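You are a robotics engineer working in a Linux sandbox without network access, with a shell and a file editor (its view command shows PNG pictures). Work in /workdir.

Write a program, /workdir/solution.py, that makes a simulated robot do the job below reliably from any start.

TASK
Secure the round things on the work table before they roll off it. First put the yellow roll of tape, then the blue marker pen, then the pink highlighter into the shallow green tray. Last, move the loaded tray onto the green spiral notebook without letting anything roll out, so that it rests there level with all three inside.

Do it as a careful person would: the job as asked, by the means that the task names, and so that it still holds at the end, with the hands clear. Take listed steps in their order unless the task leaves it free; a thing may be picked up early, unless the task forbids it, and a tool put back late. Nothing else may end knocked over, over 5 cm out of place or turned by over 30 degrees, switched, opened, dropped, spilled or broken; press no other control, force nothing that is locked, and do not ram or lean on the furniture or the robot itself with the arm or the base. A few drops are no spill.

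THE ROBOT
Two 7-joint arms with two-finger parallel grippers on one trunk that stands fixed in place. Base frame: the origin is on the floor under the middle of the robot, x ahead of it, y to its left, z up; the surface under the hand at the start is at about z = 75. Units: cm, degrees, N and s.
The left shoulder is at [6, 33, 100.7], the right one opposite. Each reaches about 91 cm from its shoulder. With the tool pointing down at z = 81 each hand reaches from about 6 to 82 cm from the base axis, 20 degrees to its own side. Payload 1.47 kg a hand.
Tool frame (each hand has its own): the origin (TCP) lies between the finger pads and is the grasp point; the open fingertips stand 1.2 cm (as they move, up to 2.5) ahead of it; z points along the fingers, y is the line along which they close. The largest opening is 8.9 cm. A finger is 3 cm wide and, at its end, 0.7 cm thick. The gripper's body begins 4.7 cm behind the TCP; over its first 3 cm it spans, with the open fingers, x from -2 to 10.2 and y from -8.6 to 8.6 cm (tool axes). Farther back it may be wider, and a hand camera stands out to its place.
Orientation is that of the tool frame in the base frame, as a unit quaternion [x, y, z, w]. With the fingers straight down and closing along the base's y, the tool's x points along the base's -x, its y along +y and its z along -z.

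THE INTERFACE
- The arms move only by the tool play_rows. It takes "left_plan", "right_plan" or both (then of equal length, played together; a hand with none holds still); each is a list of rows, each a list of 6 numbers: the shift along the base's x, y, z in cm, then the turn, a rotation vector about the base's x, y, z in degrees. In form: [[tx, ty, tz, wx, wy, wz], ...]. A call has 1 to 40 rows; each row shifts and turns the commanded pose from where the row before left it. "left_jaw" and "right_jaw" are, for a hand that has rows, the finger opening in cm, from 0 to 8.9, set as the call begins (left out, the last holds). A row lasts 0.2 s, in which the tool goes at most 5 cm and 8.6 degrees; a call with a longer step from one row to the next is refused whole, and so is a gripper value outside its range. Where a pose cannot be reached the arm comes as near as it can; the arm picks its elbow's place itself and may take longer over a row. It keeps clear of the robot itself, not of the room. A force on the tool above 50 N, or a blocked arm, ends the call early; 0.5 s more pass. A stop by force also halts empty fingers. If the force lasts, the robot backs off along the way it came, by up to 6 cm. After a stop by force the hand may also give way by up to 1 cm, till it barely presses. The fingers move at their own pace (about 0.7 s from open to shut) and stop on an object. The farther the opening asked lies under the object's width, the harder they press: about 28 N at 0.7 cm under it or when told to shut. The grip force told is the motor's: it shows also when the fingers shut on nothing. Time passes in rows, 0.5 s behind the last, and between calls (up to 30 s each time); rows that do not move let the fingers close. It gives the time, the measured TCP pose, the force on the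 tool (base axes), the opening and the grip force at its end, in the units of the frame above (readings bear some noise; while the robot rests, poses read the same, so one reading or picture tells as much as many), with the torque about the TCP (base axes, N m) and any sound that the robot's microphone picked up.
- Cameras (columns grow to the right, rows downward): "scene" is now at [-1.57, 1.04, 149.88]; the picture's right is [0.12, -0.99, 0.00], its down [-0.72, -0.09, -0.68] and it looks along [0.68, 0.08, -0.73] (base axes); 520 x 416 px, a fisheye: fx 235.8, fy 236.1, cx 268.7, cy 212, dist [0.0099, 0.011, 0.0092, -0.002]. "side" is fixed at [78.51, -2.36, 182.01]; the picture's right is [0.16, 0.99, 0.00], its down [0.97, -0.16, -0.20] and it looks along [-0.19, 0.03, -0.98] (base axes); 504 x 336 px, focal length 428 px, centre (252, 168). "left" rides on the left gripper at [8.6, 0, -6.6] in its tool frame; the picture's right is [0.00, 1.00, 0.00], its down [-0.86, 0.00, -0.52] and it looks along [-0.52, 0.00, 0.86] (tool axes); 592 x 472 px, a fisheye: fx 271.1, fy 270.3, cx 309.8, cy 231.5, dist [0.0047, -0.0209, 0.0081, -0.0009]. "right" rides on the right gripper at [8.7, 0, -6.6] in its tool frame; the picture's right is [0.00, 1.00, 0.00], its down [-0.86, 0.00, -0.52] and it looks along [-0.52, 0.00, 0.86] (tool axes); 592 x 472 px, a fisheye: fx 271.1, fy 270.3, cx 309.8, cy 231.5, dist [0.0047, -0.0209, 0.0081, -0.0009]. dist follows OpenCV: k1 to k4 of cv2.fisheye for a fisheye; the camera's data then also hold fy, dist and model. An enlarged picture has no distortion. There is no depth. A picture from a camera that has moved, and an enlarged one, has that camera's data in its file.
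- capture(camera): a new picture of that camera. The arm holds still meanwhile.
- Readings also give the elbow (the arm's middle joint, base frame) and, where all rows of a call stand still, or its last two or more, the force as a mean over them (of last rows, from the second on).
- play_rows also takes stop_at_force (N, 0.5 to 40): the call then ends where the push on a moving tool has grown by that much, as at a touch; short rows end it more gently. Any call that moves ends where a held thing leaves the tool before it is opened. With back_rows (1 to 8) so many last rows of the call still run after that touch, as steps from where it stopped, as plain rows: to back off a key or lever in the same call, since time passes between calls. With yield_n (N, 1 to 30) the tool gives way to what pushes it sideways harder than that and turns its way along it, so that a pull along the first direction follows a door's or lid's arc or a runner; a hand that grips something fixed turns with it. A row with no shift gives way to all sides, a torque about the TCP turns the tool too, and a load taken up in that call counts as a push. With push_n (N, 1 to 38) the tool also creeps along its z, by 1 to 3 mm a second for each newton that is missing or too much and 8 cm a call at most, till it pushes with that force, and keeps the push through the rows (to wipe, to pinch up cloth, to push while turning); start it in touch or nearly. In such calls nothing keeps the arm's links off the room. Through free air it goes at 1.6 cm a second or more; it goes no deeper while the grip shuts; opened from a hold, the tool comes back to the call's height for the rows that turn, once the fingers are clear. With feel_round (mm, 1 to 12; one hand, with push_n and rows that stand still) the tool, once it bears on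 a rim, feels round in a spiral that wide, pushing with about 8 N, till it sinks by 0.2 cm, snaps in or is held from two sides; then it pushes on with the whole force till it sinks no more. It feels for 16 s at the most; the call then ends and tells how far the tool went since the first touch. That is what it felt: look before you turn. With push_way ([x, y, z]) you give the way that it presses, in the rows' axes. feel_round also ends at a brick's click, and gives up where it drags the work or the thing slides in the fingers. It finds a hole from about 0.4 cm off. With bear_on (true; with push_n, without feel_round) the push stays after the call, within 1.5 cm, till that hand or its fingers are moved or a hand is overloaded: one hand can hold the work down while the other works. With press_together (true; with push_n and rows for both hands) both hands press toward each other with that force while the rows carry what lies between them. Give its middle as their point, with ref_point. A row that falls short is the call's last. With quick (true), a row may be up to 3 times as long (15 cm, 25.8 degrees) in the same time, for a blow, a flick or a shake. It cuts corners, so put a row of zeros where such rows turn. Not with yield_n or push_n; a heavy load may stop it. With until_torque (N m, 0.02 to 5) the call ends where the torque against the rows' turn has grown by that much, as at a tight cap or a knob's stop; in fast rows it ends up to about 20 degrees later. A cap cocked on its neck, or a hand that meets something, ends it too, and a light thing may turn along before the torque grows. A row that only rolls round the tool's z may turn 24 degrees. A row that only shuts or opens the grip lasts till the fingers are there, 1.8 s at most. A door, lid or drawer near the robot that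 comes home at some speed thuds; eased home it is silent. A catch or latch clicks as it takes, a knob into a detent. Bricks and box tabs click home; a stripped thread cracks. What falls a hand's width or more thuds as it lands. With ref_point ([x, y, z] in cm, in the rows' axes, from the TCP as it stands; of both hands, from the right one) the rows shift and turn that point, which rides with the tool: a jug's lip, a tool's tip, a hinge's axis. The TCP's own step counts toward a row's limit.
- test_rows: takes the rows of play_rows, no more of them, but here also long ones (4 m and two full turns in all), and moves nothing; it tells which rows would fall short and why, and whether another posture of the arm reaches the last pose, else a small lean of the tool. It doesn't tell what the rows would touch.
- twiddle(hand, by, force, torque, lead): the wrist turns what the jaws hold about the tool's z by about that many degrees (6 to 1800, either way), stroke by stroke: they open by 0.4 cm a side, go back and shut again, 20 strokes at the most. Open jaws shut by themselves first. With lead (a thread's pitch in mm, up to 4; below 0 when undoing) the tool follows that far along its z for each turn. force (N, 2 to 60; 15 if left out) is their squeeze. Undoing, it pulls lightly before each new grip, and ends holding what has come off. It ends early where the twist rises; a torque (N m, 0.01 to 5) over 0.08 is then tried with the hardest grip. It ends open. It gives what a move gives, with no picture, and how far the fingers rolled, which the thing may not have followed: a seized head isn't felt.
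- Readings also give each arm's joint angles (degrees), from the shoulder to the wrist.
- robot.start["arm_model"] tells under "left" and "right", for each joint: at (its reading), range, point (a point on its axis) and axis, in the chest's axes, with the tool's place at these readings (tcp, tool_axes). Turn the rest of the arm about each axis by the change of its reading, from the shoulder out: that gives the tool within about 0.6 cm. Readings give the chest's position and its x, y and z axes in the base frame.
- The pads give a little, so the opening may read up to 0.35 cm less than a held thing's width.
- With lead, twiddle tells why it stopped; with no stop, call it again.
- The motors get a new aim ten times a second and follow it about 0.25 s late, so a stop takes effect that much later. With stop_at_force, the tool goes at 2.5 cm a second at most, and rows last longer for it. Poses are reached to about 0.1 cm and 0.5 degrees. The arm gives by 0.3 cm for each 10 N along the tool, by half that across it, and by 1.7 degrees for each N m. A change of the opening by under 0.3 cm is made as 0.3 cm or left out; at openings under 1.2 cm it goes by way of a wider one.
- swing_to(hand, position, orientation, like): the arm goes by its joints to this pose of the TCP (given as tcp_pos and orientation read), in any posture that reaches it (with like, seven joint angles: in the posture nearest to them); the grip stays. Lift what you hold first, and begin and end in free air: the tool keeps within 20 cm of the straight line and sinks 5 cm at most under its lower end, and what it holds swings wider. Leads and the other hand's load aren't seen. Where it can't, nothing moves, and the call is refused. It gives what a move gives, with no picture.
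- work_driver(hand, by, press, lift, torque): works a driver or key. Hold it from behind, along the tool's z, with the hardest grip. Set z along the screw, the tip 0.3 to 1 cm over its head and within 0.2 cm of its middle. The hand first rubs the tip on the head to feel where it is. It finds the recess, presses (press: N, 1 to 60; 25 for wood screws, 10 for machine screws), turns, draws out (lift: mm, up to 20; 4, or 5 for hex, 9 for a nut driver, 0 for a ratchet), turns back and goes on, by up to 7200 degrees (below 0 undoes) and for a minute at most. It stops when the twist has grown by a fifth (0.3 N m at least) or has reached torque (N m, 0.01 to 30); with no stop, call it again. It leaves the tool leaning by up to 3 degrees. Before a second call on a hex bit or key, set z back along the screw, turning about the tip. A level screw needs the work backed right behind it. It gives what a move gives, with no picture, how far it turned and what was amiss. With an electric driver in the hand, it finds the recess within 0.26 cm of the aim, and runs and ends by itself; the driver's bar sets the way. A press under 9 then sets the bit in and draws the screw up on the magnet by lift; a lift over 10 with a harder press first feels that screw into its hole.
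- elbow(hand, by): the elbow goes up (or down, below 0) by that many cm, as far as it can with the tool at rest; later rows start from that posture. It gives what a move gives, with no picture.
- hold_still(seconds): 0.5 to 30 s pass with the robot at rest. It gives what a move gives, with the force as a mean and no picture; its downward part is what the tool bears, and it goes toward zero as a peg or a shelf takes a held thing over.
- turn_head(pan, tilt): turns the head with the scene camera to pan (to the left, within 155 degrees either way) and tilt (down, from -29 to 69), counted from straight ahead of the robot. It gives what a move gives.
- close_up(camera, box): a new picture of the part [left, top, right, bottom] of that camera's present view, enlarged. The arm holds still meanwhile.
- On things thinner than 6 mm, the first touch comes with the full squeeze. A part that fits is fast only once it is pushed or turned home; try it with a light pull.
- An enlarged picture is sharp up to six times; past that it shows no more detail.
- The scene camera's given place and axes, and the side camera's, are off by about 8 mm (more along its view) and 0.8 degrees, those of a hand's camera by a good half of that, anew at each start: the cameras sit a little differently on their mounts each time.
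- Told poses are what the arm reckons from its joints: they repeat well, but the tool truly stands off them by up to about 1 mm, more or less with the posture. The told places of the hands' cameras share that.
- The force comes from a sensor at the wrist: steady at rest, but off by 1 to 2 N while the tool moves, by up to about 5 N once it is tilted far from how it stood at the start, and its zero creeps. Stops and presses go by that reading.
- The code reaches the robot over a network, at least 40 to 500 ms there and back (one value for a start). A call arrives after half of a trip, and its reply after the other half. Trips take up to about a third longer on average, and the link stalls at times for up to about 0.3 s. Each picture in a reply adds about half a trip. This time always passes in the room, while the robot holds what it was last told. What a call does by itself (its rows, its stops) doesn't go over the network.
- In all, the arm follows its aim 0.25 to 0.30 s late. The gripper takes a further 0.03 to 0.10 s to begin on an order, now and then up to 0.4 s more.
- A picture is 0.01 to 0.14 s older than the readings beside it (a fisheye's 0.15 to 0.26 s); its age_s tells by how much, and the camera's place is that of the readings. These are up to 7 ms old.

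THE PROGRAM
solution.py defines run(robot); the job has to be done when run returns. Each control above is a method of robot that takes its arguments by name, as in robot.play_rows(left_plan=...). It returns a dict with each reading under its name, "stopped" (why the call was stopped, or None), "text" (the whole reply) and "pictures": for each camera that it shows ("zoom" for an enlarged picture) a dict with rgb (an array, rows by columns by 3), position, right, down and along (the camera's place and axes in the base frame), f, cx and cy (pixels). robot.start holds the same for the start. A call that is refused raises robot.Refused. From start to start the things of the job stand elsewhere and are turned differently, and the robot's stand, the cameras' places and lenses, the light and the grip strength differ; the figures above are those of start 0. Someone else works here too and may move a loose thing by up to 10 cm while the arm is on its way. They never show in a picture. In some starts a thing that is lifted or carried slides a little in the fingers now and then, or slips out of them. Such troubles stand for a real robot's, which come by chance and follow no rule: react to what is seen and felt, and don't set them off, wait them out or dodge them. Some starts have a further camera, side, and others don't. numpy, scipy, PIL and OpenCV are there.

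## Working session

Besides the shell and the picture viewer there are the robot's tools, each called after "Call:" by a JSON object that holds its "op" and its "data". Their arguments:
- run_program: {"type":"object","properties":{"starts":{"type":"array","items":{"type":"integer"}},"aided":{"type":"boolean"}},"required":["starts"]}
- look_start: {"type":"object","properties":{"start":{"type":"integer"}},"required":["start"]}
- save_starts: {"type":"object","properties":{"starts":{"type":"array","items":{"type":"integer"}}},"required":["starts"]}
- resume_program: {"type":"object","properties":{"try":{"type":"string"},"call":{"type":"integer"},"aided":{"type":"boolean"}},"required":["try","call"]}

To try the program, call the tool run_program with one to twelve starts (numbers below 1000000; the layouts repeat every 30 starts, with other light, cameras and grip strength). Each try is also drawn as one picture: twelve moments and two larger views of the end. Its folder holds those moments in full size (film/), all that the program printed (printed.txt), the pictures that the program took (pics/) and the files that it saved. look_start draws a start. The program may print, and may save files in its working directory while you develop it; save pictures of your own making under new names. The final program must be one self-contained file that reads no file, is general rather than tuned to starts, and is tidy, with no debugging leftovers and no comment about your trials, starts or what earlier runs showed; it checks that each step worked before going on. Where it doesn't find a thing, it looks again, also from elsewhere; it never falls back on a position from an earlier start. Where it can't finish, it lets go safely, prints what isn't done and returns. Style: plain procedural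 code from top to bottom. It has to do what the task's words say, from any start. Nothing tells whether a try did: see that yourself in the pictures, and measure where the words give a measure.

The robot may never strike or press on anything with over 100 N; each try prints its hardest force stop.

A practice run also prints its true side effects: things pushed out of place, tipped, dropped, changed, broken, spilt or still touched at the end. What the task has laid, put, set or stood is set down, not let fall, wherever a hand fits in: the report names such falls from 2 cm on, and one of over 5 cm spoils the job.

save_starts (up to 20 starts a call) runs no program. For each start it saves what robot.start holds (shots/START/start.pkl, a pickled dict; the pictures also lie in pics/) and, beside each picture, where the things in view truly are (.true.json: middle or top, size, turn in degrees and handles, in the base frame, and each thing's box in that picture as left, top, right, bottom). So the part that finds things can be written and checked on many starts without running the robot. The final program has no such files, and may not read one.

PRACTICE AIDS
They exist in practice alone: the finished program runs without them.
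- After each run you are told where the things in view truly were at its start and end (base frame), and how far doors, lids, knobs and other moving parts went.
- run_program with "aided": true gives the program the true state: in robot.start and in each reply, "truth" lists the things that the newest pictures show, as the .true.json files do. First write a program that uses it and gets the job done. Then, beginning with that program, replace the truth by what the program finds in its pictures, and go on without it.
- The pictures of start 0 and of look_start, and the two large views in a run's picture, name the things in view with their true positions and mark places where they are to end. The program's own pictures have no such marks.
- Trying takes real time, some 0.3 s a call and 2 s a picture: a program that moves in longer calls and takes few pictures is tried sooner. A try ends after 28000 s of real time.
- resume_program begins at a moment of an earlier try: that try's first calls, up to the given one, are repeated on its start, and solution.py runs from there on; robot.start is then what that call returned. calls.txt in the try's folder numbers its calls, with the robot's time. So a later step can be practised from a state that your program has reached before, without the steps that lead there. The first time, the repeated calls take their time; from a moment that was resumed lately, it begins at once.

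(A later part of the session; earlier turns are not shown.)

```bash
    hand, name = held["hand"], held["name"]
    for _, pose in placings(hand, name, places, floor, tilt):
        if reachable(robot, hand, [pose + 3.2 * UP, pose]):
            move(robot, hand, pose + 3.2 * UP, step=2.5, turn=6)
            return pose
    raise Trouble(f"there is no place within reach for the {name}")


def pass_item(robot, name):
    """Lay an item where the other hand can take it."""
    hand = min(HANDS, key=lambda hand: apart(world[name], shoulder(hand)))
    views = survey(robot)
    tilt = take_item(robot, hand, name, table_places(name, np.zeros(3), hand, views), TABLE)
    set_down(robot, carry_item(robot, table_places(name, held["offset"], hand, views), TABLE, tilt))


def put_item(robot, name):
    places, floor = tray_places(name, np.zeros(3)), level("tray", world["tray"]) + TRAY_FLOOR
    plans = item_plans(name, HANDS, np.empty((0, 2)), places, floor)
    if not plans:
        pass_item(robot, name)
        return
    hand = plans[0][1]
    tilt = take_item(robot, hand, name, places, floor)
    seen_from = None
    for _ in range(5):
        pose = carry_item(robot, tray_places(name, held["offset"]), floor, tilt)
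        if seen_from is not None and np.abs(pose - seen_from) @ [1, 1, 0, 0.1, 0, 0.1] < 3:
            set_down(robot, pose)
            return
        view, seen_from = look(robot, hand), pose
        track("tray", view)
        expected = compose(tip_spot(hand), held["offset"])
        found, right, wrong = fit(name, view, expected)
        if right > 0.2 and wrong < 0.4 * right:
            held["offset"] = relative(found, tip_spot(hand))
    raise Trouble(f"the {name} does not settle over the tray")


# ---------------------------------------------------------------- the tray onto the notebook

def tray_plans(hand, points, goals, goal_costs, floor):
    """Ways to take the tray to one of the goals: (cost, grip, tilt, opening, pose to take it, pose to put it)."""
    grips, openings, costs = grip_options("tray", points)
    plans = []
    for tilt in (-10, 0, 10, 20, 30):
        picks = unwind(hand, grip_pose("tray", grips, tilt))
        taking = costs + strain(hand, picks)
        if hand == "left":
            taking += 0.4 * np.maximum(9 - room_between(picks, hand_pose("right")), 0)
        for i in np.flatnonzero(np.isfinite(taking)):
            poses = unwind(hand, tool_poses(compose(goals, grips[i]), floor + TRAY_FLOOR + TIP_GAP, tilt, 0, TRAY_WALL))
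            total = taking[i] + goal_costs + strain(hand, poses) + 0.001 * np.abs(poses[:, 3] - picks[i, 3])
            if np.isfinite(total.min()):
                plans.append((total.min(), grips[i], tilt, openings[i], picks[i], poses[total.argmin()]))
    return sorted(plans, key=lambda plan: plan[0])


def take_tray(robot, hand, points, goals, goal_costs, floor):
    """Lift the tray by a wall; gives the pose that puts it down at the goal."""
    for _, grip, tilt, opening, pick, place in tray_plans(hand, points, goals, goal_costs, floor)[:25]:
        if reachable(robot, hand, [pick + 9 * UP * (hand == "left") + CARRY * UP, pick, pick + 3.3 * UP,
                                   place + 2.5 * UP, place]):
            take(robot, hand, "tray", grip, tilt, opening)
            return place
    raise Trouble(f"the {hand} hand cannot reach the tray")


def carry_tray(robot, pose, step):
    hand = held["hand"]
    centre = np.r_[compose(tip_spot(hand), held["offset"])[:2], hand_pose(hand)[2]]
    pivot = orientation(hand_pose(hand)).inv().apply(centre - hand_pose(hand)[:3])
    move(robot, hand, pose, step=step, turn=4, pivot=pivot)


def notebook_goals():
    """Poses for the tray on the notebook, with costs that favour the square and central one."""
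    local = grid([-1, 0, 1], [-1, 0, 1], np.arange(0, 360, 15))
    return compose(world["notebook"], local), 1.5 * apart(local, np.zeros(2)) + 0.1 * np.abs(wrap(local[:, 2], 180))


def move_tray(robot):
    floor = TABLE + NOTEBOOK_TOP
    if gap("tray", world["tray"], "notebook") > 0:
        look_over(robot, "right", "notebook")
    view = look_over(robot, "right", "tray")
    points = obstacles([view], world["tray"], 13, 0.25, ["tray"])
    place = take_tray(robot, "right", points, *notebook_goals(), floor)
    for _ in range(3):
        carry_tray(robot, place + 2.2 * UP, 1.6)
        travel(robot, "left", outlook("left"))
        measured = world["notebook"]
        if track("notebook", look(robot, "left")) < 3:
            world["notebook"] = measured
            set_down(robot, place)
            return
        goals, costs = notebook_goals()
        spots = compose(goals, relative(np.zeros(3), held["offset"]))
        poses = unwind("right", tool_poses(spots, floor + TRAY_FLOOR + TIP_GAP, place[4], 0, TRAY_WALL))
        costs = costs + strain("right", poses) + 0.002 * np.abs(poses[:, 3] - place[3])
        if not np.isfinite(costs.min()):
            break
        place = poses[costs.argmin()]
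        park(robot, "left")
    raise Trouble("the notebook has moved away")


def clear_goals(views):
    """Poses for the tray on the bare table, well off the cloth, with their costs."""
    away = np.degrees(np.arctan2(*(world["tray"] - world["cloth"])[1::-1]))
    lengths, angles = grid(np.arange(4, 26), away + np.arange(-45, 46, 9)).T
    shifts = lengths[:, None] * np.c_[np.cos(np.radians(angles)), np.sin(np.radians(angles))]
    goals = world["tray"] + with_last(shifts, 0)
    points = obstacles(views, world["tray"], 36, 1.0, ["tray", *ITEMS])
    points = points[distance(points, world["tray"], SHAPE["tray"]) > 2]
    crowded = np.maximum(1.5 - distance(points, goals[:, None], SHAPE["tray"]), 0).sum(1)
    off_cloth = distance(to_base(outline("cloth"), world["cloth"]), goals[:, None], SHAPE["tray"]).min(1)
    return goals, 0.2 * crowded + 1.5 * np.maximum(7 - off_cloth, 0) + 0.1 * lengths - 0.04 * shifts[:, 1]


def pin_cloth(robot):
    """Hold the cloth down with the right hand's fingertips, leaning away from the tray."""
    opening, options = 2.5, []
    centres = to_base(grid(np.arange(-5, 6), np.arange(-5, 6)), world["cloth"])
    for tilt, twist in itertools.product((0, 10, 20, 30, 40), (-30, 0, 30)):
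        spots = with_last(centres, bearing("right", centres) + twist)
        fingers = to_base(finger_outline(opening), spots[:, None])
        usable = ((distance(fingers, world["cloth"], SHAPE["cloth"]).max(1) < -1)
                  & (distance(fingers, world["tray"], SHAPE["tray"]).min(1) > 1.5))
        poses = tool_poses(spots, TABLE, tilt, 0, opening)
        balls = hand_balls(poses)
        room = np.hypot(np.maximum(distance(balls, world["tray"], SHAPE["tray"]), 0),
                        np.maximum(balls[..., 2] - TABLE - TRAY_RIM - 3.3, 0)) - HAND_BALLS[:, 3]
        costs = (strain("right", poses) + 0.01 * tilt + 2 * np.maximum(1 - room.min(1), 0)
                 + 0.15 * apart(spots, world["cloth"]) - 0.1 * apart(poses[:, :2] + balls[:, -1, :2], 2 * world["tray"]) / 2)
        costs = np.where(usable, costs, np.inf)
        options.append((costs.min(), poses[costs.argmin()]))
    for cost, pose in sorted(options, key=lambda option: option[0]):
        if np.isfinite(cost) and reachable(robot, "right", [pose + CARRY * UP, pose]):
            move(robot, "right", pose + CARRY * UP, jaw=opening)
            if lower(robot, "right", pose[2]) > 1:
                raise Trouble("the fingers met something above the cloth")
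            play(robot, "right", np.zeros((6, 6)), push_n=16, push_way=[0, 0, -1], bear_on=True)
            return
    raise Trouble("the cloth is out of reach")


def free_tray(robot):
    """Draw the tray off the cloth, which would cling to it, while the cloth is held in its place."""
    goals, costs = clear_goals(survey(robot))
    view = look_over(robot, "right", "tray")
    for name in ("cloth", *ITEMS):
        locate(name, [view], world[name], 5)
    points = obstacles([view], world["tray"], 13, 0.25, ["tray"])
    pin_cloth(robot)
    move(robot, "left", np.r_[world["tray"][:2] + [-8, 18], TABLE + 18, 0, 0, 0])
    place = take_tray(robot, "left", points, goals, costs, TABLE)
    onward = np.r_[(place - held["home"])[:2] / apart(place, held["home"]), 0, 0, 0, 0]
    for extra in (0, 2, 4):
        carry_tray(robot, place + extra * onward + 3 * UP, 0.8)
        pull = note(robot.hold_still(seconds=0.5))["left_force"]
        if np.hypot(*pull[:2]) < 3:
            rise(robot, "right")
            carry_tray(robot, place + 3 * UP, 0.8)
            set_down(robot, place)
            return
    raise Trouble("the cloth does not come off the tray")


# ---------------------------------------------------------------- the job

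def steps_left():
    if not all(name in world for name in ("tray", "notebook", *ITEMS)):
        return [*ITEMS, "tray"]
    return [name for name in ITEMS if not in_tray(name)] + ([] if on_notebook() else ["tray"])


def run(robot):
    for record in (readings, cameras, world, held, bumps):
        record.clear()
    note(robot.start)
    lost, done, mishaps = True, False, 0
    for _ in range(30):
        try:
            if len(cameras) < len(HANDS):
                for hand in HANDS:
                    swing(robot, hand, outlook(hand))
                for hand in HANDS:
                    calibrate(robot, hand)
            if lost:
                let_go(robot)
                survey(robot)
                lost = False
            inspect_tray(robot)
            steps = steps_left()
            done = not steps
            if done:
                break
            if steps[0] in ITEMS:
                put_item(robot, steps[0])
            elif on_cloth():
                free_tray(robot)
            else:
                move_tray(robot)
        except (Trouble, robot.Refused) as trouble:
            print(f"Looking again: {trouble}.")
            lost, mishaps = True, mishaps + 1
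            if mishaps > 12:
                break
    try:
        let_go(robot)
        for hand in sorted(HANDS, key=lambda hand: SIDE[hand] * hand_pose(hand)[1]):
            park(robot, hand)
    except (Trouble, robot.Refused) as trouble:
        print(f"The hands are not parked: {trouble}.")
    if done:
        print("Done: the tray rests on the notebook with the tape, the marker and the highlighter in it.")
    else:
        print("Not done:", ", ".join(f"the {name} is not in the tray" if name in ITEMS else "the tray is not on the notebook"
                                     for name in steps_left()) or "the result could not be checked")
E
cat > dev_tail.py <<'E'

# ================= development harness
import pickle, sys, time, traceback
np.set_printoptions(precision=2, suppress=True, linewidth=200)
NAMES = {"insulating tape": "tape", "marker pen": "marker", "highlighter": "highlighter", "small tray": "tray", "notebook": "notebook", "screen cloth": "cloth"}
TRUE, LOG, DETAIL, CLOCK, WORST = {}, [], [], [0.0], {}
def say(*a): DETAIL.append(f"{CLOCK[0]:.0f} " + " ".join(str(x) for x in a))
_note, _make_view, _locate, _run, _lower, _reach, _print = note, make_view, locate, run, lower, reachable, print
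def print(*a): say("PRINT", *a); _print(f"{CLOCK[0]:.0f}", *a)
def note(r):
    CLOCK[0] = r.get("time_s", CLOCK[0])
    for t in r.get("truth") or []:
        if t["name"] in NAMES and "centre" in t: TRUE[NAMES[t["name"]]] = t
    if r.get("stopped") and "as was asked" not in r["stopped"]: say("STOPPED", r["stopped"][:100])
    return _note(r)
def make_view(hand, picture):
    v = _make_view(hand, picture); f = sys._getframe(2)
    tag = f.f_code.co_name + " " + str(f.f_locals.get("name", ""))
    if f.f_code.co_name == "<listcomp>": tag = "survey"
    LOG.append(dict(tag=tag, hand=hand, t=CLOCK[0], pic=dict(picture, rgb=cv2.imencode(".png", picture["rgb"])[1]), readings=dict(readings), cameras=dict(cameras), world=dict(world), held=dict(held), truth=dict(TRUE)))
    say("view", len(LOG) - 1, tag, hand)
    return v
def locate(name, views, centre, reach):
    ok = _locate(name, views, centre, reach); t = TRUE.get(name); e = ""
    if ok and t and name != "cloth":
        e = world[name] - [*t["centre"][:2], t.get("yaw", 0) + 90 * (name == "notebook")]; e[2] = 0 if name == "tape" else wrap(e[2], 180)
        kind = "far" if len(views) > 1 or views[0]["position"][2] > 115 else "near"
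        WORST[kind] = max(WORST.get(kind, (0,)), (round(float(np.hypot(*e[:2])), 2), name, len(LOG) - 1))
    say("  locate", name, ok, world.get(name), "err", e)
    return ok
def lower(robot, hand, z):
    e = _lower(robot, hand, z); say("  lower", hand, round(e, 2), hand_pose(hand), readings[hand + "_gripper_width"]); return e
def reachable(robot, hand, poses):
    ok = _reach(robot, hand, poses)
    if not ok: say("  unreachable", hand, poses[1], poses[-1])
    return ok
for _n in ("put_item", "pass_item", "free_tray", "move_tray", "take", "survey", "swing"):
    def _w(f, n):
        def g(robot, *a): say(n.upper(), *a); return f(robot, *a)
        return g
    globals()[_n] = _w(globals()[_n], _n)
def run(robot):
    try:
        _run(robot)
    finally:
        _print(WORST, {h: c["error"] for h, c in cameras.items()})
        pickle.dump(LOG, open("log.pkl", "wb")); open("detail.txt", "w").write("\n".join(DETAIL) + "\n")
E
cat main.py dev_tail.py > solution.py; python3 -c "import solution"; wc -l main.py
```

```text
991 main.py
```

```bash
cd /workdir && sed -n 1,330p main.py
```

```text
"""Put the tape, the marker and the highlighter into the tray, then set the tray on the notebook.

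Things are found by colour and outline in the hand cameras' pictures, and looked at again before every touch.
A thing's pose is (x, y, yaw). A hand's pose is (x, y, z, yaw, tilt, roll): at (yaw, 0, 0) the fingers point down
and the camera stands toward yaw; tilt swings the fingers toward the camera's side. Units: cm, degrees, N.
"""
import itertools

import cv2
import numpy as np
from scipy.optimize import minimize
from scipy.spatial.transform import Rotation

HANDS = ("left", "right")
SIDE = {"left": 1, "right": -1}
OTHER = {"left": "right", "right": "left"}
ITEMS = ("tape", "marker", "highlighter")

# Heights, and outlines as (half length, half width, corner radius).
TABLE = 75.0
TRAY_FLOOR, TRAY_RIM, TRAY_WALL, NOTEBOOK_TOP = 0.5, 2.5, 0.4, 1.3
SHAPE = {"tape": (3.1, 3.1, 3.1), "marker": (6.75, 0.92, 0.4), "highlighter": (6.1, 0.85, 0.4),
         "tray": (10.0, 7.0, 1.3), "notebook": (10.5, 7.6, 0.2), "cloth": (7.25, 7.25, 0.1)}
TRAY_INSIDE = (9.6, 6.6, 0.9)
# The slices (height, inset) that make up a thing's silhouette, the middle one first.
SLICES = {"tape": [(0.95, 0), (0.1, 0), (1.85, 0)], "marker": [(0.9, 0), (0.26, 0.26), (1.54, 0.26)],
          "highlighter": [(0.85, 0), (0.25, 0.25), (1.45, 0.25)], "tray": [(1.5, 0), (0.6, 0), (2.45, 0)],
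          "notebook": [(1.3, 0)], "cloth": [(0.1, 0)]}
# A packing in the tray's frame that leaves room for the fingers, also at the middle of both long walls.
SLOTS = {"tape": (5.3, -2.5, 0), "marker": (-0.1, 3.2, 9), "highlighter": (-3.0, -2.0, 29)}

# Colours as (log red/green, log blue/green), measured against the gripper's white housing.
COLOURS = {"yellow": (0.17, -1.0), "pink": (0.42, 0.13), "blue": (-0.3, 0.48), "white": (0.0, -0.01),
           "mint": (-0.14, -0.05), "green": (-0.52, -0.48), "sky": (-0.2, 0.2), "wood": (0.1, -0.31)}
LABEL = {colour: i for i, colour in enumerate(["unseen", "dark", *COLOURS])}
PAINT = {"tape": "yellow", "marker": "blue", "highlighter": "pink", "tray": "mint", "notebook": "green",
         "cloth": "sky"}
MARKER_CAP_FROM = 1.3

CAMERA = np.array([8.65, 0, -6.65])
# Balls (x, y, z, radius) in the tool frame that stand in for the hand and the wrist.
HAND_BALLS = np.array([(0, 0, -2, 3), (0, 3, -6.5, 3.2), (0, -3, -6.5, 3.2), (7, 0, -7.5, 3.5),
                       (0, 0, -12, 5), (0, 0, -18, 5), (0, 0, -24, 6)])
# Places to survey the table from: x, distance to the hand's own side, z, tilt.
OUTLOOKS = ((59, 25, 118, 13), (48, 42, 112, 18), (62, 19, 108, 22))
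WIDE_OPEN = 8.9
TIP_GAP = 0.3
CARRY = 3.8
FINGERS_DOWN = Rotation.from_quat([1, 0, 0, 0])
UP = np.array([0, 0, 1.0, 0, 0, 0])

readings = {}  # the robot's latest readings
cameras = {}   # hand: calibration of its camera
world = {}     # thing: pose
held = {}      # what is being carried, and how
bumps = []     # spots where the fingers ran into something


class Trouble(Exception):
    """A step did not go as planned."""


# ---------------------------------------------------------------- geometry on the table

def wrap(angle, period=360):
    return (angle + period / 2) % period - period / 2


def grid(*axes):
    return np.stack(np.meshgrid(*axes, indexing="ij"), -1).reshape(-1, len(axes)).astype(float)


def square(centre, reach, step):
    steps = step * np.arange(-int(reach / step), int(reach / step) + 1)
    return centre[:2] + grid(steps, steps).reshape(len(steps), len(steps), 2)


def with_last(points, value):
    return np.concatenate([points, np.broadcast_to(np.asarray(value)[..., None], points.shape[:-1] + (1,))], -1)


def to_base(points, pose):
    c, s = np.cos(np.radians(pose[..., 2])), np.sin(np.radians(pose[..., 2]))
    u, v = points[..., 0], points[..., 1]
    return np.stack([pose[..., 0] + c * u - s * v, pose[..., 1] + s * u + c * v], -1)


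def to_local(points, pose):
    c, s = np.cos(np.radians(pose[..., 2])), np.sin(np.radians(pose[..., 2]))
    x, y = points[..., 0] - pose[..., 0], points[..., 1] - pose[..., 1]
    return np.stack([c * x + s * y, c * y - s * x], -1)


def compose(frame, local):
    return with_last(to_base(local, frame), frame[..., 2] + local[..., 2])


def relative(pose, frame):
    return with_last(to_local(pose, frame), pose[..., 2] - frame[..., 2])


def apart(a, b):
    return np.linalg.norm(a[..., :2] - b[..., :2], axis=-1)


def distance(points, pose, shape):
    """Signed distance of points from an outline, below zero inside it."""
    q = np.abs(to_local(points, pose)) - [shape[0] - shape[2], shape[1] - shape[2]]
    return np.linalg.norm(np.maximum(q, 0), axis=-1) + np.minimum(q.max(-1), 0) - shape[2]


def outline(name):
    a, b, _ = SHAPE[name]
    if name == "tape":
        angles = np.linspace(0, 2 * np.pi, 20, endpoint=False)
        return a * np.c_[np.cos(angles), np.sin(angles)]
    return np.r_[grid(np.linspace(-a, a, 11), [-b, b]), grid([-a, a], np.arange(1.5 - b, b - 1, 1.5))]


def finger_outline(opening):
    return grid([-1.5, 0, 1.5], [-opening / 2 - 0.7, -opening / 2, opening / 2, opening / 2 + 0.7])


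def gap(name, pose, other):
    """The least distance from a thing at this pose (or these poses) to another thing."""
    return distance(to_base(outline(name), pose[..., None, :]), world[other], SHAPE[other]).min(-1)


def in_tray(name, pose=None):
    points = to_base(outline(name), world[name] if pose is None else pose)
    return distance(points, world["tray"], TRAY_INSIDE).max() < 0.7


def on_notebook():
    return apart(world["tray"], world["notebook"]) < 2.2


def on_cloth():
    return "cloth" in world and gap("cloth", world["cloth"], "tray") < -0.2


def level(name, pose):
    """The height at which a thing lies if it is at this pose."""
    if held.get("name") == name:
        return hand_pose(held["hand"])[2] - held["drop"]
    if name in ITEMS and "tray" in world and gap(name, pose, "tray") < -0.5:
        return level("tray", world["tray"]) + (TRAY_FLOOR if in_tray(name, pose) else 1.5)
    if name not in ("notebook", "cloth") and "notebook" in world:
        outside = distance(pose, world["notebook"], SHAPE["notebook"])
        if gap(name, pose, "notebook") < -1:
            return TABLE + NOTEBOOK_TOP * (1 if outside < 0 else 0.5)
    return TABLE


def set_pose(name, pose):
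    """Record a thing's pose; what lies in the tray goes along with it."""
    if name == "tray" and name in world:
        for item in ITEMS:
            if item in world and item != held.get("name") and in_tray(item):
                world[item] = compose(pose, relative(world[item], world["tray"]))
    world[name] = pose


# ---------------------------------------------------------------- the arms

def shoulder(hand):
    return np.array([6, 33 * SIDE[hand], 100.7])


def bearing(hand, point):
    way = point[..., :2] - shoulder(hand)[:2]
    return np.degrees(np.arctan2(way[..., 1], way[..., 0]))


def unwind(hand, pose):
    """The same pose with its yaw counted from the arm's own direction, which keeps the wrist from winding up."""
    pose = np.array(pose, float)
    pose[..., 3] = bearing(hand, pose) + wrap(pose[..., 3] - bearing(hand, pose))
    return pose


def orientation(pose):
    return Rotation.from_euler("ZXY", pose[..., [3, 5, 4]] * [1, 1, -1], degrees=True) * FINGERS_DOWN


def hand_pose(hand):
    turn = Rotation.from_quat(readings[hand + "_orientation"]) * FINGERS_DOWN
    yaw, roll, pitch = turn.as_euler("ZXY", degrees=True)
    return unwind(hand, [*readings[hand + "_tcp_pos"], yaw, -pitch, roll])


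def tip_ahead(opening):
    return np.interp(opening, [0, 1.8, 3, 4.5, 6, 7.2, 8.9], [2.42, 2.49, 2.46, 2.35, 2.1, 1.8, 1.25])


def tip_spot(hand):
    """Where the fingertips are over the table, as (x, y, yaw)."""
    pose = hand_pose(hand)
    tips = pose[:3] + orientation(pose).apply([0, 0, tip_ahead(readings[hand + "_gripper_width"])])
    return np.array([tips[0], tips[1], pose[3]])


def tool_poses(spots, height, tilt, roll, opening):
    """Hand poses with the fingertips at these spots and their lowest corner at this height."""
    poses = np.zeros(spots.shape[:-1] + (6,))
    poses[..., [0, 1, 3]] = spots
    poses[..., 2] = height + 1.5 * np.sin(np.radians(abs(tilt))) + (opening / 2 + 0.7) * np.sin(np.radians(abs(roll)))
    poses[..., 4:] = tilt, roll
    poses[..., :3] -= orientation(poses).apply([0, 0, tip_ahead(opening)])
    return poses


def stretch(hand, pose):
    """The distance from shoulder to wrist that a pose needs; the straight arm gives 64.9."""
    axis = orientation(pose).apply([0, 0, 1])
    way = pose[..., :3] - 24.7 * axis - shoulder(hand)
    along = (way * axis).sum(-1)
    across = np.linalg.norm(way - along[..., None] * axis, axis=-1)
    return np.hypot(along, across - 7.6)


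def strain(hand, pose):
    """How awkward it is to work at a pose and lift from it; infinite out of reach."""
    reach = stretch(hand, pose + CARRY * UP)
    twist = np.abs(wrap(pose[..., 3] - bearing(hand, pose)))
    cost = 0.15 * np.maximum(reach - 60, 0) + 0.2 * (twist / 90) ** 2 + np.abs(pose[..., 4:]) @ [0.012, 0.03]
    return np.where((reach < 64) & (twist < 150), cost, np.inf)


def within_reach(hand, pose):
    pose = np.array(pose, float)
    while stretch(hand, pose) > 63 and apart(pose, shoulder(hand)) > 20:
        pose[:2] -= 0.5 * (pose[:2] - shoulder(hand)[:2]) / apart(pose, shoulder(hand))
    return pose


def hand_balls(poses):
    return poses[..., None, :3] + HAND_BALLS[:, :3] @ np.swapaxes(orientation(poses).as_matrix(), -1, -2)


def room_between(poses, other_pose):
    """The clearance between one hand at each of these poses and the other hand."""
    spans = np.linalg.norm(hand_balls(poses)[..., None, :] - hand_balls(other_pose), axis=-1)
    return (spans - HAND_BALLS[:, 3, None] - HAND_BALLS[:, 3]).min((-1, -2))


def rows_between(start, goal, parts, pivot=(0, 0, 0)):
    """Rows that carry the pivot (in the tool frame) along a straight line."""
    poses = start + parts[:, None] * (goal - start)
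    turns = orientation(poses)
    arms = turns.apply(pivot)
    places = poses[:, :3] + arms[0] + parts[:, None] * (arms[-1] - arms[0]) - arms
    return np.c_[np.diff(places, axis=0), (turns[1:] * turns[:-1].inv()).as_rotvec(degrees=True)]


def note(reply):
    readings.update({key: value for key, value in reply.items() if key.startswith(HANDS)})
    return reply


def play(robot, hand, rows, jaw=None, **options):
    """Play rows; tells why they were stopped, if they were."""
    if jaw is not None:
        options[hand + "_jaw"] = float(jaw)
    for first in range(0, len(rows), 40):
        reply = note(robot.play_rows(**{hand + "_plan": rows[first:first + 40].tolist()}, **options))
        if reply["stopped"]:
            return reply["stopped"]
    return None


def move(robot, hand, goal, jaw=None, step=4.0, turn=7.5, pivot=(0, 0, 0)):
    """Go straight to a pose, easing in and out, with at most this step and turn in a row."""
    start, goal = hand_pose(hand), unwind(hand, goal)
    if jaw is None and np.abs(goal - start).max() < 0.05:
        return
    fine = rows_between(start, goal, np.linspace(0, 1, 21), pivot)
    count = 3 + int(20 * (np.linalg.norm(fine.reshape(-1, 2, 3), axis=2) / [step, turn]).max())
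    pace = np.minimum(np.minimum(np.arange(1, count + 1), np.arange(count, 0, -1)), 3)
    stopped = play(robot, hand, rows_between(start, goal, np.r_[0, np.cumsum(pace)] / pace.sum(), pivot), jaw)
    if held.get("hand") == hand and readings[hand + "_gripper_width"] < held["least_width"]:
        raise Trouble(f"the {held['name']} slipped out of the fingers")
    miss = hand_pose(hand) - goal
    if stopped or np.linalg.norm(miss[:3]) > 1 or np.abs(wrap(miss[3:])).max() > 4:
        raise Trouble(f"the {hand} hand did not get where it should ({stopped or 'out of reach'})")


def reachable(robot, hand, poses):
    rows, start = [], hand_pose(hand)
    for pose in poses:
        goal = unwind(hand, pose)
        rows += rows_between(start, goal, np.linspace(0, 1, 3 + int(abs(goal[3] - start[3]) / 60))).tolist()
        start = goal
    try:
        return "fall short" not in robot.test_rows(**{hand + "_plan": rows})["text"]
    except robot.Refused:
        return False


def set_jaw(robot, hand, opening):
    play(robot, hand, np.zeros((4, 6)), min(opening, WIDE_OPEN))
    return readings[hand + "_gripper_width"]


def lower(robot, hand, z):
    """Sink until something is touched, as expected at height z; tells how much higher that was."""
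    quick = max(0, int((hand_pose(hand)[2] - z - 0.6) / 0.25))
    play(robot, hand, np.outer([-0.25] * quick + [-0.12] * 26, UP), stop_at_force=3.5)
    return hand_pose(hand)[2] - z


def rise(robot, hand):
    """Take an empty hand straight up from the table, if it is near it."""
    for height, step in ((TABLE + 9, 1.5), (TABLE + 18, 3.0)):
        pose = hand_pose(hand)
        if pose[2] < height - 1:
            goal = within_reach(hand, pose + (height - pose[2]) * UP)
            try:
                move(robot, hand, goal, step=step)
            except Trouble:
                move(robot, hand, goal, step=step)


def swing(robot, hand, pose):
    """Go to a pose in free air with the elbow up and the forearm untwisted."""
    turn = -SIDE[hand] * float(bearing(hand, pose))
    note(robot.swing_to(hand=hand, position=pose[:3].tolist(), orientation=orientation(pose).as_quat().tolist(),
                        like=[turn, 20, 0, 110, 0, 100, turn]))
```

```bash
cd /workdir && sed -n 330,680p main.py
```

```text
def travel(robot, hand, pose):
    """Take an empty hand to a pose high over the table, and open it."""
    rise(robot, hand)
    if np.abs(hand_pose(hand) - unwind(hand, pose)).max() < 1 and readings[hand + "_gripper_width"] > 8.5:
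        return
    try:
        move(robot, hand, pose, jaw=WIDE_OPEN)
    except Trouble:
        swing(robot, hand, pose)


def outlook(hand, number=0):
    x, y, z, tilt = OUTLOOKS[number]
    return np.array([x, SIDE[hand] * y, z, 0, tilt, 0], float)


def park(robot, hand):
    travel(robot, hand, np.array([48, 46 * SIDE[hand], 108, 0, 0, 0], float))


# ---------------------------------------------------------------- pictures

def project(view, points):
    """The pixels of base-frame points in a fisheye picture."""
    q = (points - view["position"]) @ np.array([view["right"], view["down"], view["along"]]).T
    radius = np.hypot(q[..., 0], q[..., 1]) + 1e-9
    angle = np.minimum(np.arctan2(radius, q[..., 2]), 1.6)
    bent = angle * np.polyval([*view["dist"][::-1], 1], angle ** 2) / radius
    return q[..., :2] * bent[..., None] * [view["f"], view["fy"]] + [view["cx"], view["cy"]]


def sample(image, view, points, method=cv2.INTER_NEAREST):
    """What an image of this view shows at base-frame points."""
    pixels = project(view, points).reshape(-1, 2).astype(np.float32)
    padded = np.r_[pixels, np.zeros((1000 - len(pixels) % 1000, 2), np.float32)].reshape(-1, 1000, 2)
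    values = cv2.remap(image, padded, None, method).reshape((-1,) + image.shape[2:])
    return values[:len(pixels)].reshape(points.shape[:-1] + image.shape[2:])


def from_tool(hand, points):
    return points @ Rotation.from_quat(readings[hand + "_orientation"]).as_matrix().T + readings[hand + "_tcp_pos"]


def smoothed(picture):
    return cv2.GaussianBlur(picture["rgb"].astype(np.float32), (0, 0), 0.8)


def tint(rgb):
    return np.log((rgb[..., [0, 2]] + 2) / (rgb[..., [1]] + 2))


def mount_error(hand, pictures):
    """How far the camera sits off its told place (tool axes), from where it sees the dark fingertips."""
    brightness = np.log(np.clip(np.max([smoothed(picture).mean(2) for picture in pictures], 0), 25, 90))
    opening = readings[hand + "_gripper_width"]
    y, z = opening / 2, tip_ahead(opening) - 0.3
    edges = np.array([(1.5, y + t, z, 0, 0, 1) for t in np.linspace(0.1, 0.6, 6)]
                     + [(1.5, y + 0.7, z - t, 0, 1, 0) for t in np.linspace(0.2, 1.4, 6)]
                     + [(t, y, z, 0, -1, 0) for t in np.linspace(-1.2, 1.2, 6)])
    points, outward = np.hsplit(np.r_[edges, edges * [1, -1, 1, 1, -1, 1]], 2)
    error = np.zeros(3)
    for step, count in ((0.12, 15), (0.03, 6)):
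        errors = error + grid(*[step * np.arange(-count, count + 1)] * 3)
        beside, within = (sample(brightness, pictures[-1], from_tool(hand, points + off * outward - errors[:, None]),
                                 cv2.INTER_LINEAR) for off in (step + 0.05, -step - 0.05))
        contrast = (beside - within).mean(1)
        error = errors[contrast.argmax()]
    return error if contrast.max() > 0.3 else np.zeros(3)


def calibrate(robot, hand):
    """Measure a hand camera's place, what white looks like in it, and the colour of the table."""
    pictures = []
    for lean in (27, 0):
        move(robot, hand, outlook(hand) + [0, 0, 0, 0, lean, 0], jaw=WIDE_OPEN)
        pictures.append(note(robot.capture(camera=hand))["pictures"][hand])
    rgb = smoothed(pictures[-1])
    housing = np.r_[rgb[-17:, 170:220], rgb[-17:, 400:450]].reshape(-1, 3)
    white = tint(np.median(housing[housing.sum(1) >= np.median(housing.sum(1))], 0))
    patch = with_last(grid(np.arange(47, 70), np.arange(-22, 23) + 8 * SIDE[hand]), TABLE)
    seen = sample(tint(rgb), pictures[-1], patch) - white
    wood = np.median(seen[apart(seen, np.array(COLOURS["wood"])).argsort()[:len(seen) * 3 // 5]], 0)
    cameras[hand] = {"error": mount_error(hand, pictures), "white": white, "wood": wood}


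def make_view(hand, picture):
    """A picture with its camera's true place and a colour label for every pixel."""
    camera, rgb = cameras[hand], smoothed(picture)
    view = dict(picture, position=picture["position"] + from_tool(hand, camera["error"]) - readings[hand + "_tcp_pos"])
    tints = tint(rgb) - camera["white"]
    shaded_wood = 0.65 * camera["wood"]
    palette = np.array([*dict(COLOURS, wood=camera["wood"]).values(), shaded_wood], np.float32)
    nearest = np.linalg.norm(tints[:, :, None] - palette, axis=-1).argmin(-1)
    labels = np.minimum(nearest + LABEL["dark"] + 1, LABEL["wood"]).astype(np.uint8)
    light = rgb.max(2) / np.median(rgb[100:280, 130:490].max(2))
    labels[(light < 0.15) | ((light < 0.33) & (np.linalg.norm(tints, axis=2) < 0.1))] = LABEL["dark"]
    rows, columns = np.indices(labels.shape)
    labels[(np.hypot(columns - view["cx"], rows - view["cy"]) > 290) | (rows > len(labels) - 65)] = LABEL["unseen"]
    opening = readings[hand + "_gripper_width"]
    for side, part in itertools.product((-1, 1), (((-0.1, 0.9), (1.7, 1.6), (4, 1.8)), ((3.5, 2.4), (6.5, 5.5)))):
        corners = [(x, side * (opening / 2 + out), tip_ahead(opening) - back)
                   for back, thickness in part for x in (-1.6, 1.6) for out in (0, thickness)]
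        hull = cv2.convexHull(project(view, from_tool(hand, np.array(corners))).round().astype(np.int32))
        cv2.fillConvexPoly(labels, hull, LABEL["unseen"])
    view["labels"] = labels
    return view


def look(robot, hand):
    return make_view(hand, note(robot.capture(camera=hand))["pictures"][hand])


def labels_at(view, points, height):
    return sample(view["labels"], view, with_last(points, height))


def votes(name, labels):
    """For each label: 1 if it speaks for the thing, -1 if against, 0 if it may be something that hides it."""
    table = np.full(len(LABEL), -1.0)
    hiding = ["white"] if name in ITEMS else ["yellow", "pink", "blue", "white", "mint"]
    table[[LABEL[colour] for colour in ["unseen", "dark", *hiding]]] = 0
    table[LABEL[PAINT[name]]] = 1
    if name == "marker":
        table[[LABEL["white"], LABEL["sky"]]] = 0.6, 0
    return table[labels]


def search(name, view, centre, reach):
    """The pose near a centre at which a thing's pattern fits a view best, roughly."""
    step, shape = 0.4, SHAPE[name]
    band = max(1.0, 0.35 * shape[1])
    size = np.hypot(*shape[:2]) + band + 0.8
    cells, pattern = square(centre, reach + size, step), square(np.zeros(2), size, step)
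    labels = labels_at(view, cells, TABLE + 0.5 + SLICES[name][0][0])
    best_score, best = -np.inf, None
    for yaw in np.arange(0, {"tape": 1, "cloth": 90, "marker": 360}.get(name, 180), 7.5):
        turned = np.array([0, 0, yaw])
        edge = distance(pattern, turned, shape)
        inner, outer = (edge < 0) & (edge > -band), (edge > 0.4) & (edge < band + 0.4)
        parts = [(PAINT[name], inner)]
        if name == "marker":
            cap = to_local(pattern, turned)[..., 0] > MARKER_CAP_FROM
            parts = [("blue", inner & cap), ("white", inner & ~cap)]
        score = np.prod([np.maximum(cv2.filter2D((labels == LABEL[colour]).astype(np.float32), -1,
                                                 part / part.sum() - 0.8 * outer / outer.sum(),
                                                 borderType=cv2.BORDER_CONSTANT), 0) for colour, part in parts], 0)
        score[np.abs(cells - centre[:2]).max(-1) > reach] = -1
        if score.max() > best_score:
            best_score, best = score.max(), np.r_[cells.reshape(-1, 2)[score.argmax()], yaw]
    return best


def fit(name, view, pose):
    """Refine a pose on the thing's silhouette; also tells what shares of the outline are right and wrong."""
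    shape, eye = SHAPE[name], view["position"]
    heights, insets = np.array(SLICES[name]).T
    scale = np.array([1, 1, 0 if name == "tape" else 57.3 / shape[0]])
    for blur in (0.35, 0.2, 0.12):
        slices = level(name, pose) + heights
        cells = to_base(grid(*[np.arange(-half - 3.5, half + 3.5, blur) for half in shape[:2]]), pose + [0, 0, 3])
        rays = eye[:2] + ((eye[2] - slices) / (eye[2] - slices[0]))[:, None, None] * (cells - eye[:2])
        near = np.abs((distance(rays, pose, shape) + insets[:, None]).min(0)) < 0.5 + 3 * blur
        rays, weights = rays[:, near], votes(name, labels_at(view, cells[near], slices[0]))

        def misfit(change):
            edge = (distance(rays, pose + scale * change, shape) + insets[:, None]).min(0)
            return np.mean(weights * np.tanh(edge / blur)) + 0.002 * change @ change

        simplex = np.r_[np.zeros((1, 3)), 2 * blur * np.eye(3)]
        pose = pose + scale * minimize(misfit, np.zeros(3), method="Nelder-Mead",
                                       options={"initial_simplex": simplex, "xatol": 0.02, "fatol": 1e-4}).x
    edge = (distance(rays, pose, shape) + insets[:, None]).min(0)
    inner, outer = weights[(edge < -0.15) & (edge > -0.8)], weights[(edge > 0.15) & (edge < 0.8)]
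    right = min(np.mean(inner > 0), np.mean(outer < 0))
    wrong = max(np.mean(inner < 0), np.mean(outer == 1))
    if name == "marker" and not 0.08 < np.mean(inner == 1) < 0.7:
        right = 0
    return pose, right, wrong


def locate(name, views, centre, reach):
    """Look for a thing where it was and round a centre, and record its pose; tells whether it was found."""
    finds = []
    for view in views:
        guesses = [(search(name, view, centre, reach), 0.0)] + ([(world[name], 0.15)] if name in world else [])
        for guess, trust in guesses:
            pose, right, wrong = fit(name, view, guess)
            if right - wrong + trust > 0.35 and wrong < 0.4 * right:
                finds.append((right - wrong + trust - 0.005 * apart(pose, view["position"]), pose))
    if finds:
        pose = max(finds, key=lambda find: find[0])[1]
        if name in world:
            pose[2] = world[name][2] + (0 if name == "tape" else wrap(pose[2] - world[name][2], 180))
        set_pose(name, pose)
    return bool(finds)


def track(name, view):
    """Find a thing again near where it was; tells how far its ends have moved."""
    before = world[name]
    if not locate(name, [view], before, 14):
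        raise Trouble(f"the {name} is not where it was")
    return apart(world[name], before) + SHAPE[name][0] * np.radians(abs(world[name][2] - before[2]))


def survey(robot):
    """Find all the things from high above, going on to other outlooks while one is missing."""
    missing, views = ["notebook", "tray", *ITEMS], []
    for number in range(len(OUTLOOKS)):
        for hand in sorted(HANDS, key=lambda hand: SIDE[hand] * hand_pose(hand)[1]):
            travel(robot, hand, outlook(hand, number))
        views += [look(robot, hand) for hand in HANDS]
        missing = [name for name in missing if not locate(name, views[-2:], np.array([60, 0]), 62)]
        if "notebook" in missing and "tray" not in missing and "notebook" in world and on_notebook():
            missing.remove("notebook")
        if not missing:
            locate("cloth", views, world["tray"], 25)
            return views
    raise Trouble("cannot see the " + " or the ".join(missing))


def look_over(robot, hand, name):
    """Bring a camera over a thing, follow it if it has moved, and give the view."""
    park(robot, OTHER[hand])
    height = 21 if name in ITEMS else 27
    for _ in range(3):
        yaw = bearing(hand, world[name])
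        for tilt in (10, 20, 30, 40):
            pose = np.array([0, 0, 0, yaw, tilt, 0], float)
            eye = to_base(np.array([-height * np.tan(np.radians(tilt - 13)), 0]), np.r_[world[name][:2], yaw])
            pose[:3] = np.r_[eye, TABLE + height] - orientation(pose).apply(CAMERA)
            if stretch(hand, pose) < 62:
                break
        travel(robot, hand, within_reach(hand, pose))
        view = look(robot, hand)
        if track(name, view) < 4:
            break
    return view


def inspect_tray(robot):
    """Measure the tray, what is in it, and what it stands on."""
    loaded = [name for name in ITEMS if gap(name, world[name], "tray") < 0]
    hand = min(HANDS, key=lambda hand: apart(world["tray"], shoulder(hand))
               + 0.5 * apart(world["tray"], hand_pose(hand)))
    view = look_over(robot, hand, "tray")
    for name in loaded:
        track(name, view)
    for name in ("notebook", "cloth"):
        if name not in world or gap("tray", world["tray"], name) < 3:
            locate(name, [view], world["tray"], 20)


def obstacles(views, centre, reach, step, ignored):
    """The points round a centre where there is something other than bare table or the ignored things."""
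    cells = square(centre, reach, step).reshape(-1, 2)
    labels = np.array([labels_at(view, cells, TABLE + 1) for view in views])
    bare = np.isin(labels, [LABEL["wood"], LABEL["mint"]]).any(0) | (labels == LABEL["unseen"]).all(0)
    for name in ("cloth", *ignored):
        if name in world:
            edge = distance(cells, world[name], SHAPE[name])
            bare |= (edge < 0.6) & ((edge > -0.6) | (name != "tray"))
    if "tray" not in ignored:
        edge = distance(cells, world["tray"], SHAPE["tray"])
        bare &= (edge > 0) | (edge < -TRAY_WALL)
    return cells[~bare]


# ---------------------------------------------------------------- taking and putting down

def crowding(spots, opening, points):
    """How badly fingers that come down at each spot would run into these points."""
    local = np.abs(to_local(points, spots[:, None]))
    room = distance(local, np.array([0, opening / 2 + 0.35, 0]), (1.5, 0.35, 0))
    cost = 0.15 * np.maximum(0.5 - room, 0).sum(1)
    for bump in bumps:
        cost += 2 * ((apart(spots, bump) < 1.2) & (np.abs(wrap(spots[:, 2] - bump[2], 180)) < 15))
    return cost


def grip_width(name):
    return TRAY_WALL if name == "tray" else 2 * SHAPE[name][1]


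def grip_pose(name, grip, tilt):
    """The hand's pose for a grip that is given in the thing's own frame."""
    floor = level(name, world[name]) + (TRAY_FLOOR if name == "tray" else 0)
    return tool_poses(compose(world[name], grip), floor + TIP_GAP, tilt, 0, grip_width(name))


def grip_options(name, points):
    """All the grips on a thing, each with its best opening and its cost."""
    if name == "tape":
        grips = grid([0], [0], np.arange(0, 360, 10))
    else:
        sides = [0] if name in ITEMS else np.array([-1, 1]) * (SHAPE["tray"][1] - TRAY_WALL / 2)
        reach = 4 if name in ITEMS else 7
        grips = grid(np.arange(-reach, reach + 1), sides, [0, 180])
    spares = np.array([1.8, 1.2, 0.8] if name in ITEMS else [1.4, 1.0, 0.7])
    costs = np.array([crowding(compose(world[name], grips), grip_width(name) + spare, points) + 0.6 * (1.8 - spare)
                      for spare in spares])
    return grips, grip_width(name) + spares[costs.argmin(0)], costs.min(0) + 0.04 * grips[:, 0] ** 2


def take(robot, hand, name, grip, tilt, opening):
    """Take a last look from just above, feel down to what the thing lies on, grip it and lift it."""
    width = grip_width(name)
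    move(robot, hand, grip_pose(name, grip, tilt) + CARRY * UP, jaw=opening)
    if track(name, look(robot, hand)) > 2:
        raise Trouble(f"the {name} has moved")
    pose = grip_pose(name, grip, tilt)
    move(robot, hand, pose + 3.2 * UP)
    back_off = TIP_GAP + (tip_ahead(width) - tip_ahead(opening)) * np.cos(np.radians(tilt))
    if lower(robot, hand, pose[2] - back_off) > 0.9:
        bumps.append(tip_spot(hand))
        raise Trouble(f"the fingers met something above the {name}")
    move(robot, hand, hand_pose(hand) + back_off * UP)
    reached = set_jaw(robot, hand, max(width - 0.9, 0))
    if not max(width - 0.55, 0.2) < reached < width + 0.5:
        set_jaw(robot, hand, opening)
        raise Trouble(f"the fingers did not close on the {name}")
    home = hand_pose(hand)
    held.update(drop=home[2] - level(name, world[name]), hand=hand, name=name, home=home,
                least_width=max(width - 0.65, 0.2), offset=relative(world[name], tip_spot(hand)))
    move(robot, hand, home + (CARRY if name in ITEMS else 3.3) * UP, step=1.2 if name in ITEMS else 0.8)


def release(robot):
    hand, name = held["hand"], held["name"]
    set_pose(name, compose(tip_spot(hand), held["offset"]))
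    held.clear()
    set_jaw(robot, hand, grip_width(name) + 0.9)
    rise(robot, hand)


def set_down(robot, pose):
    """Lower what is held to a pose by touch, and let go of it there."""
    hand, name = held["hand"], held["name"]
    if lower(robot, hand, pose[2]) > 1.4 and name in ITEMS:
        raise Trouble(f"the {name} came down on top of something")
    release(robot)


def let_go(robot):
    """After a mishap: put what is still held back where it came from, and lift both hands."""
    if held:
        hand, home = held["hand"], held["home"]
        try:
            move(robot, hand, hand_pose(hand) + (home[2] + 3.3 - hand_pose(hand)[2]) * UP, step=1)
            move(robot, hand, home + 3.3 * UP, step=1.6, turn=4)
```

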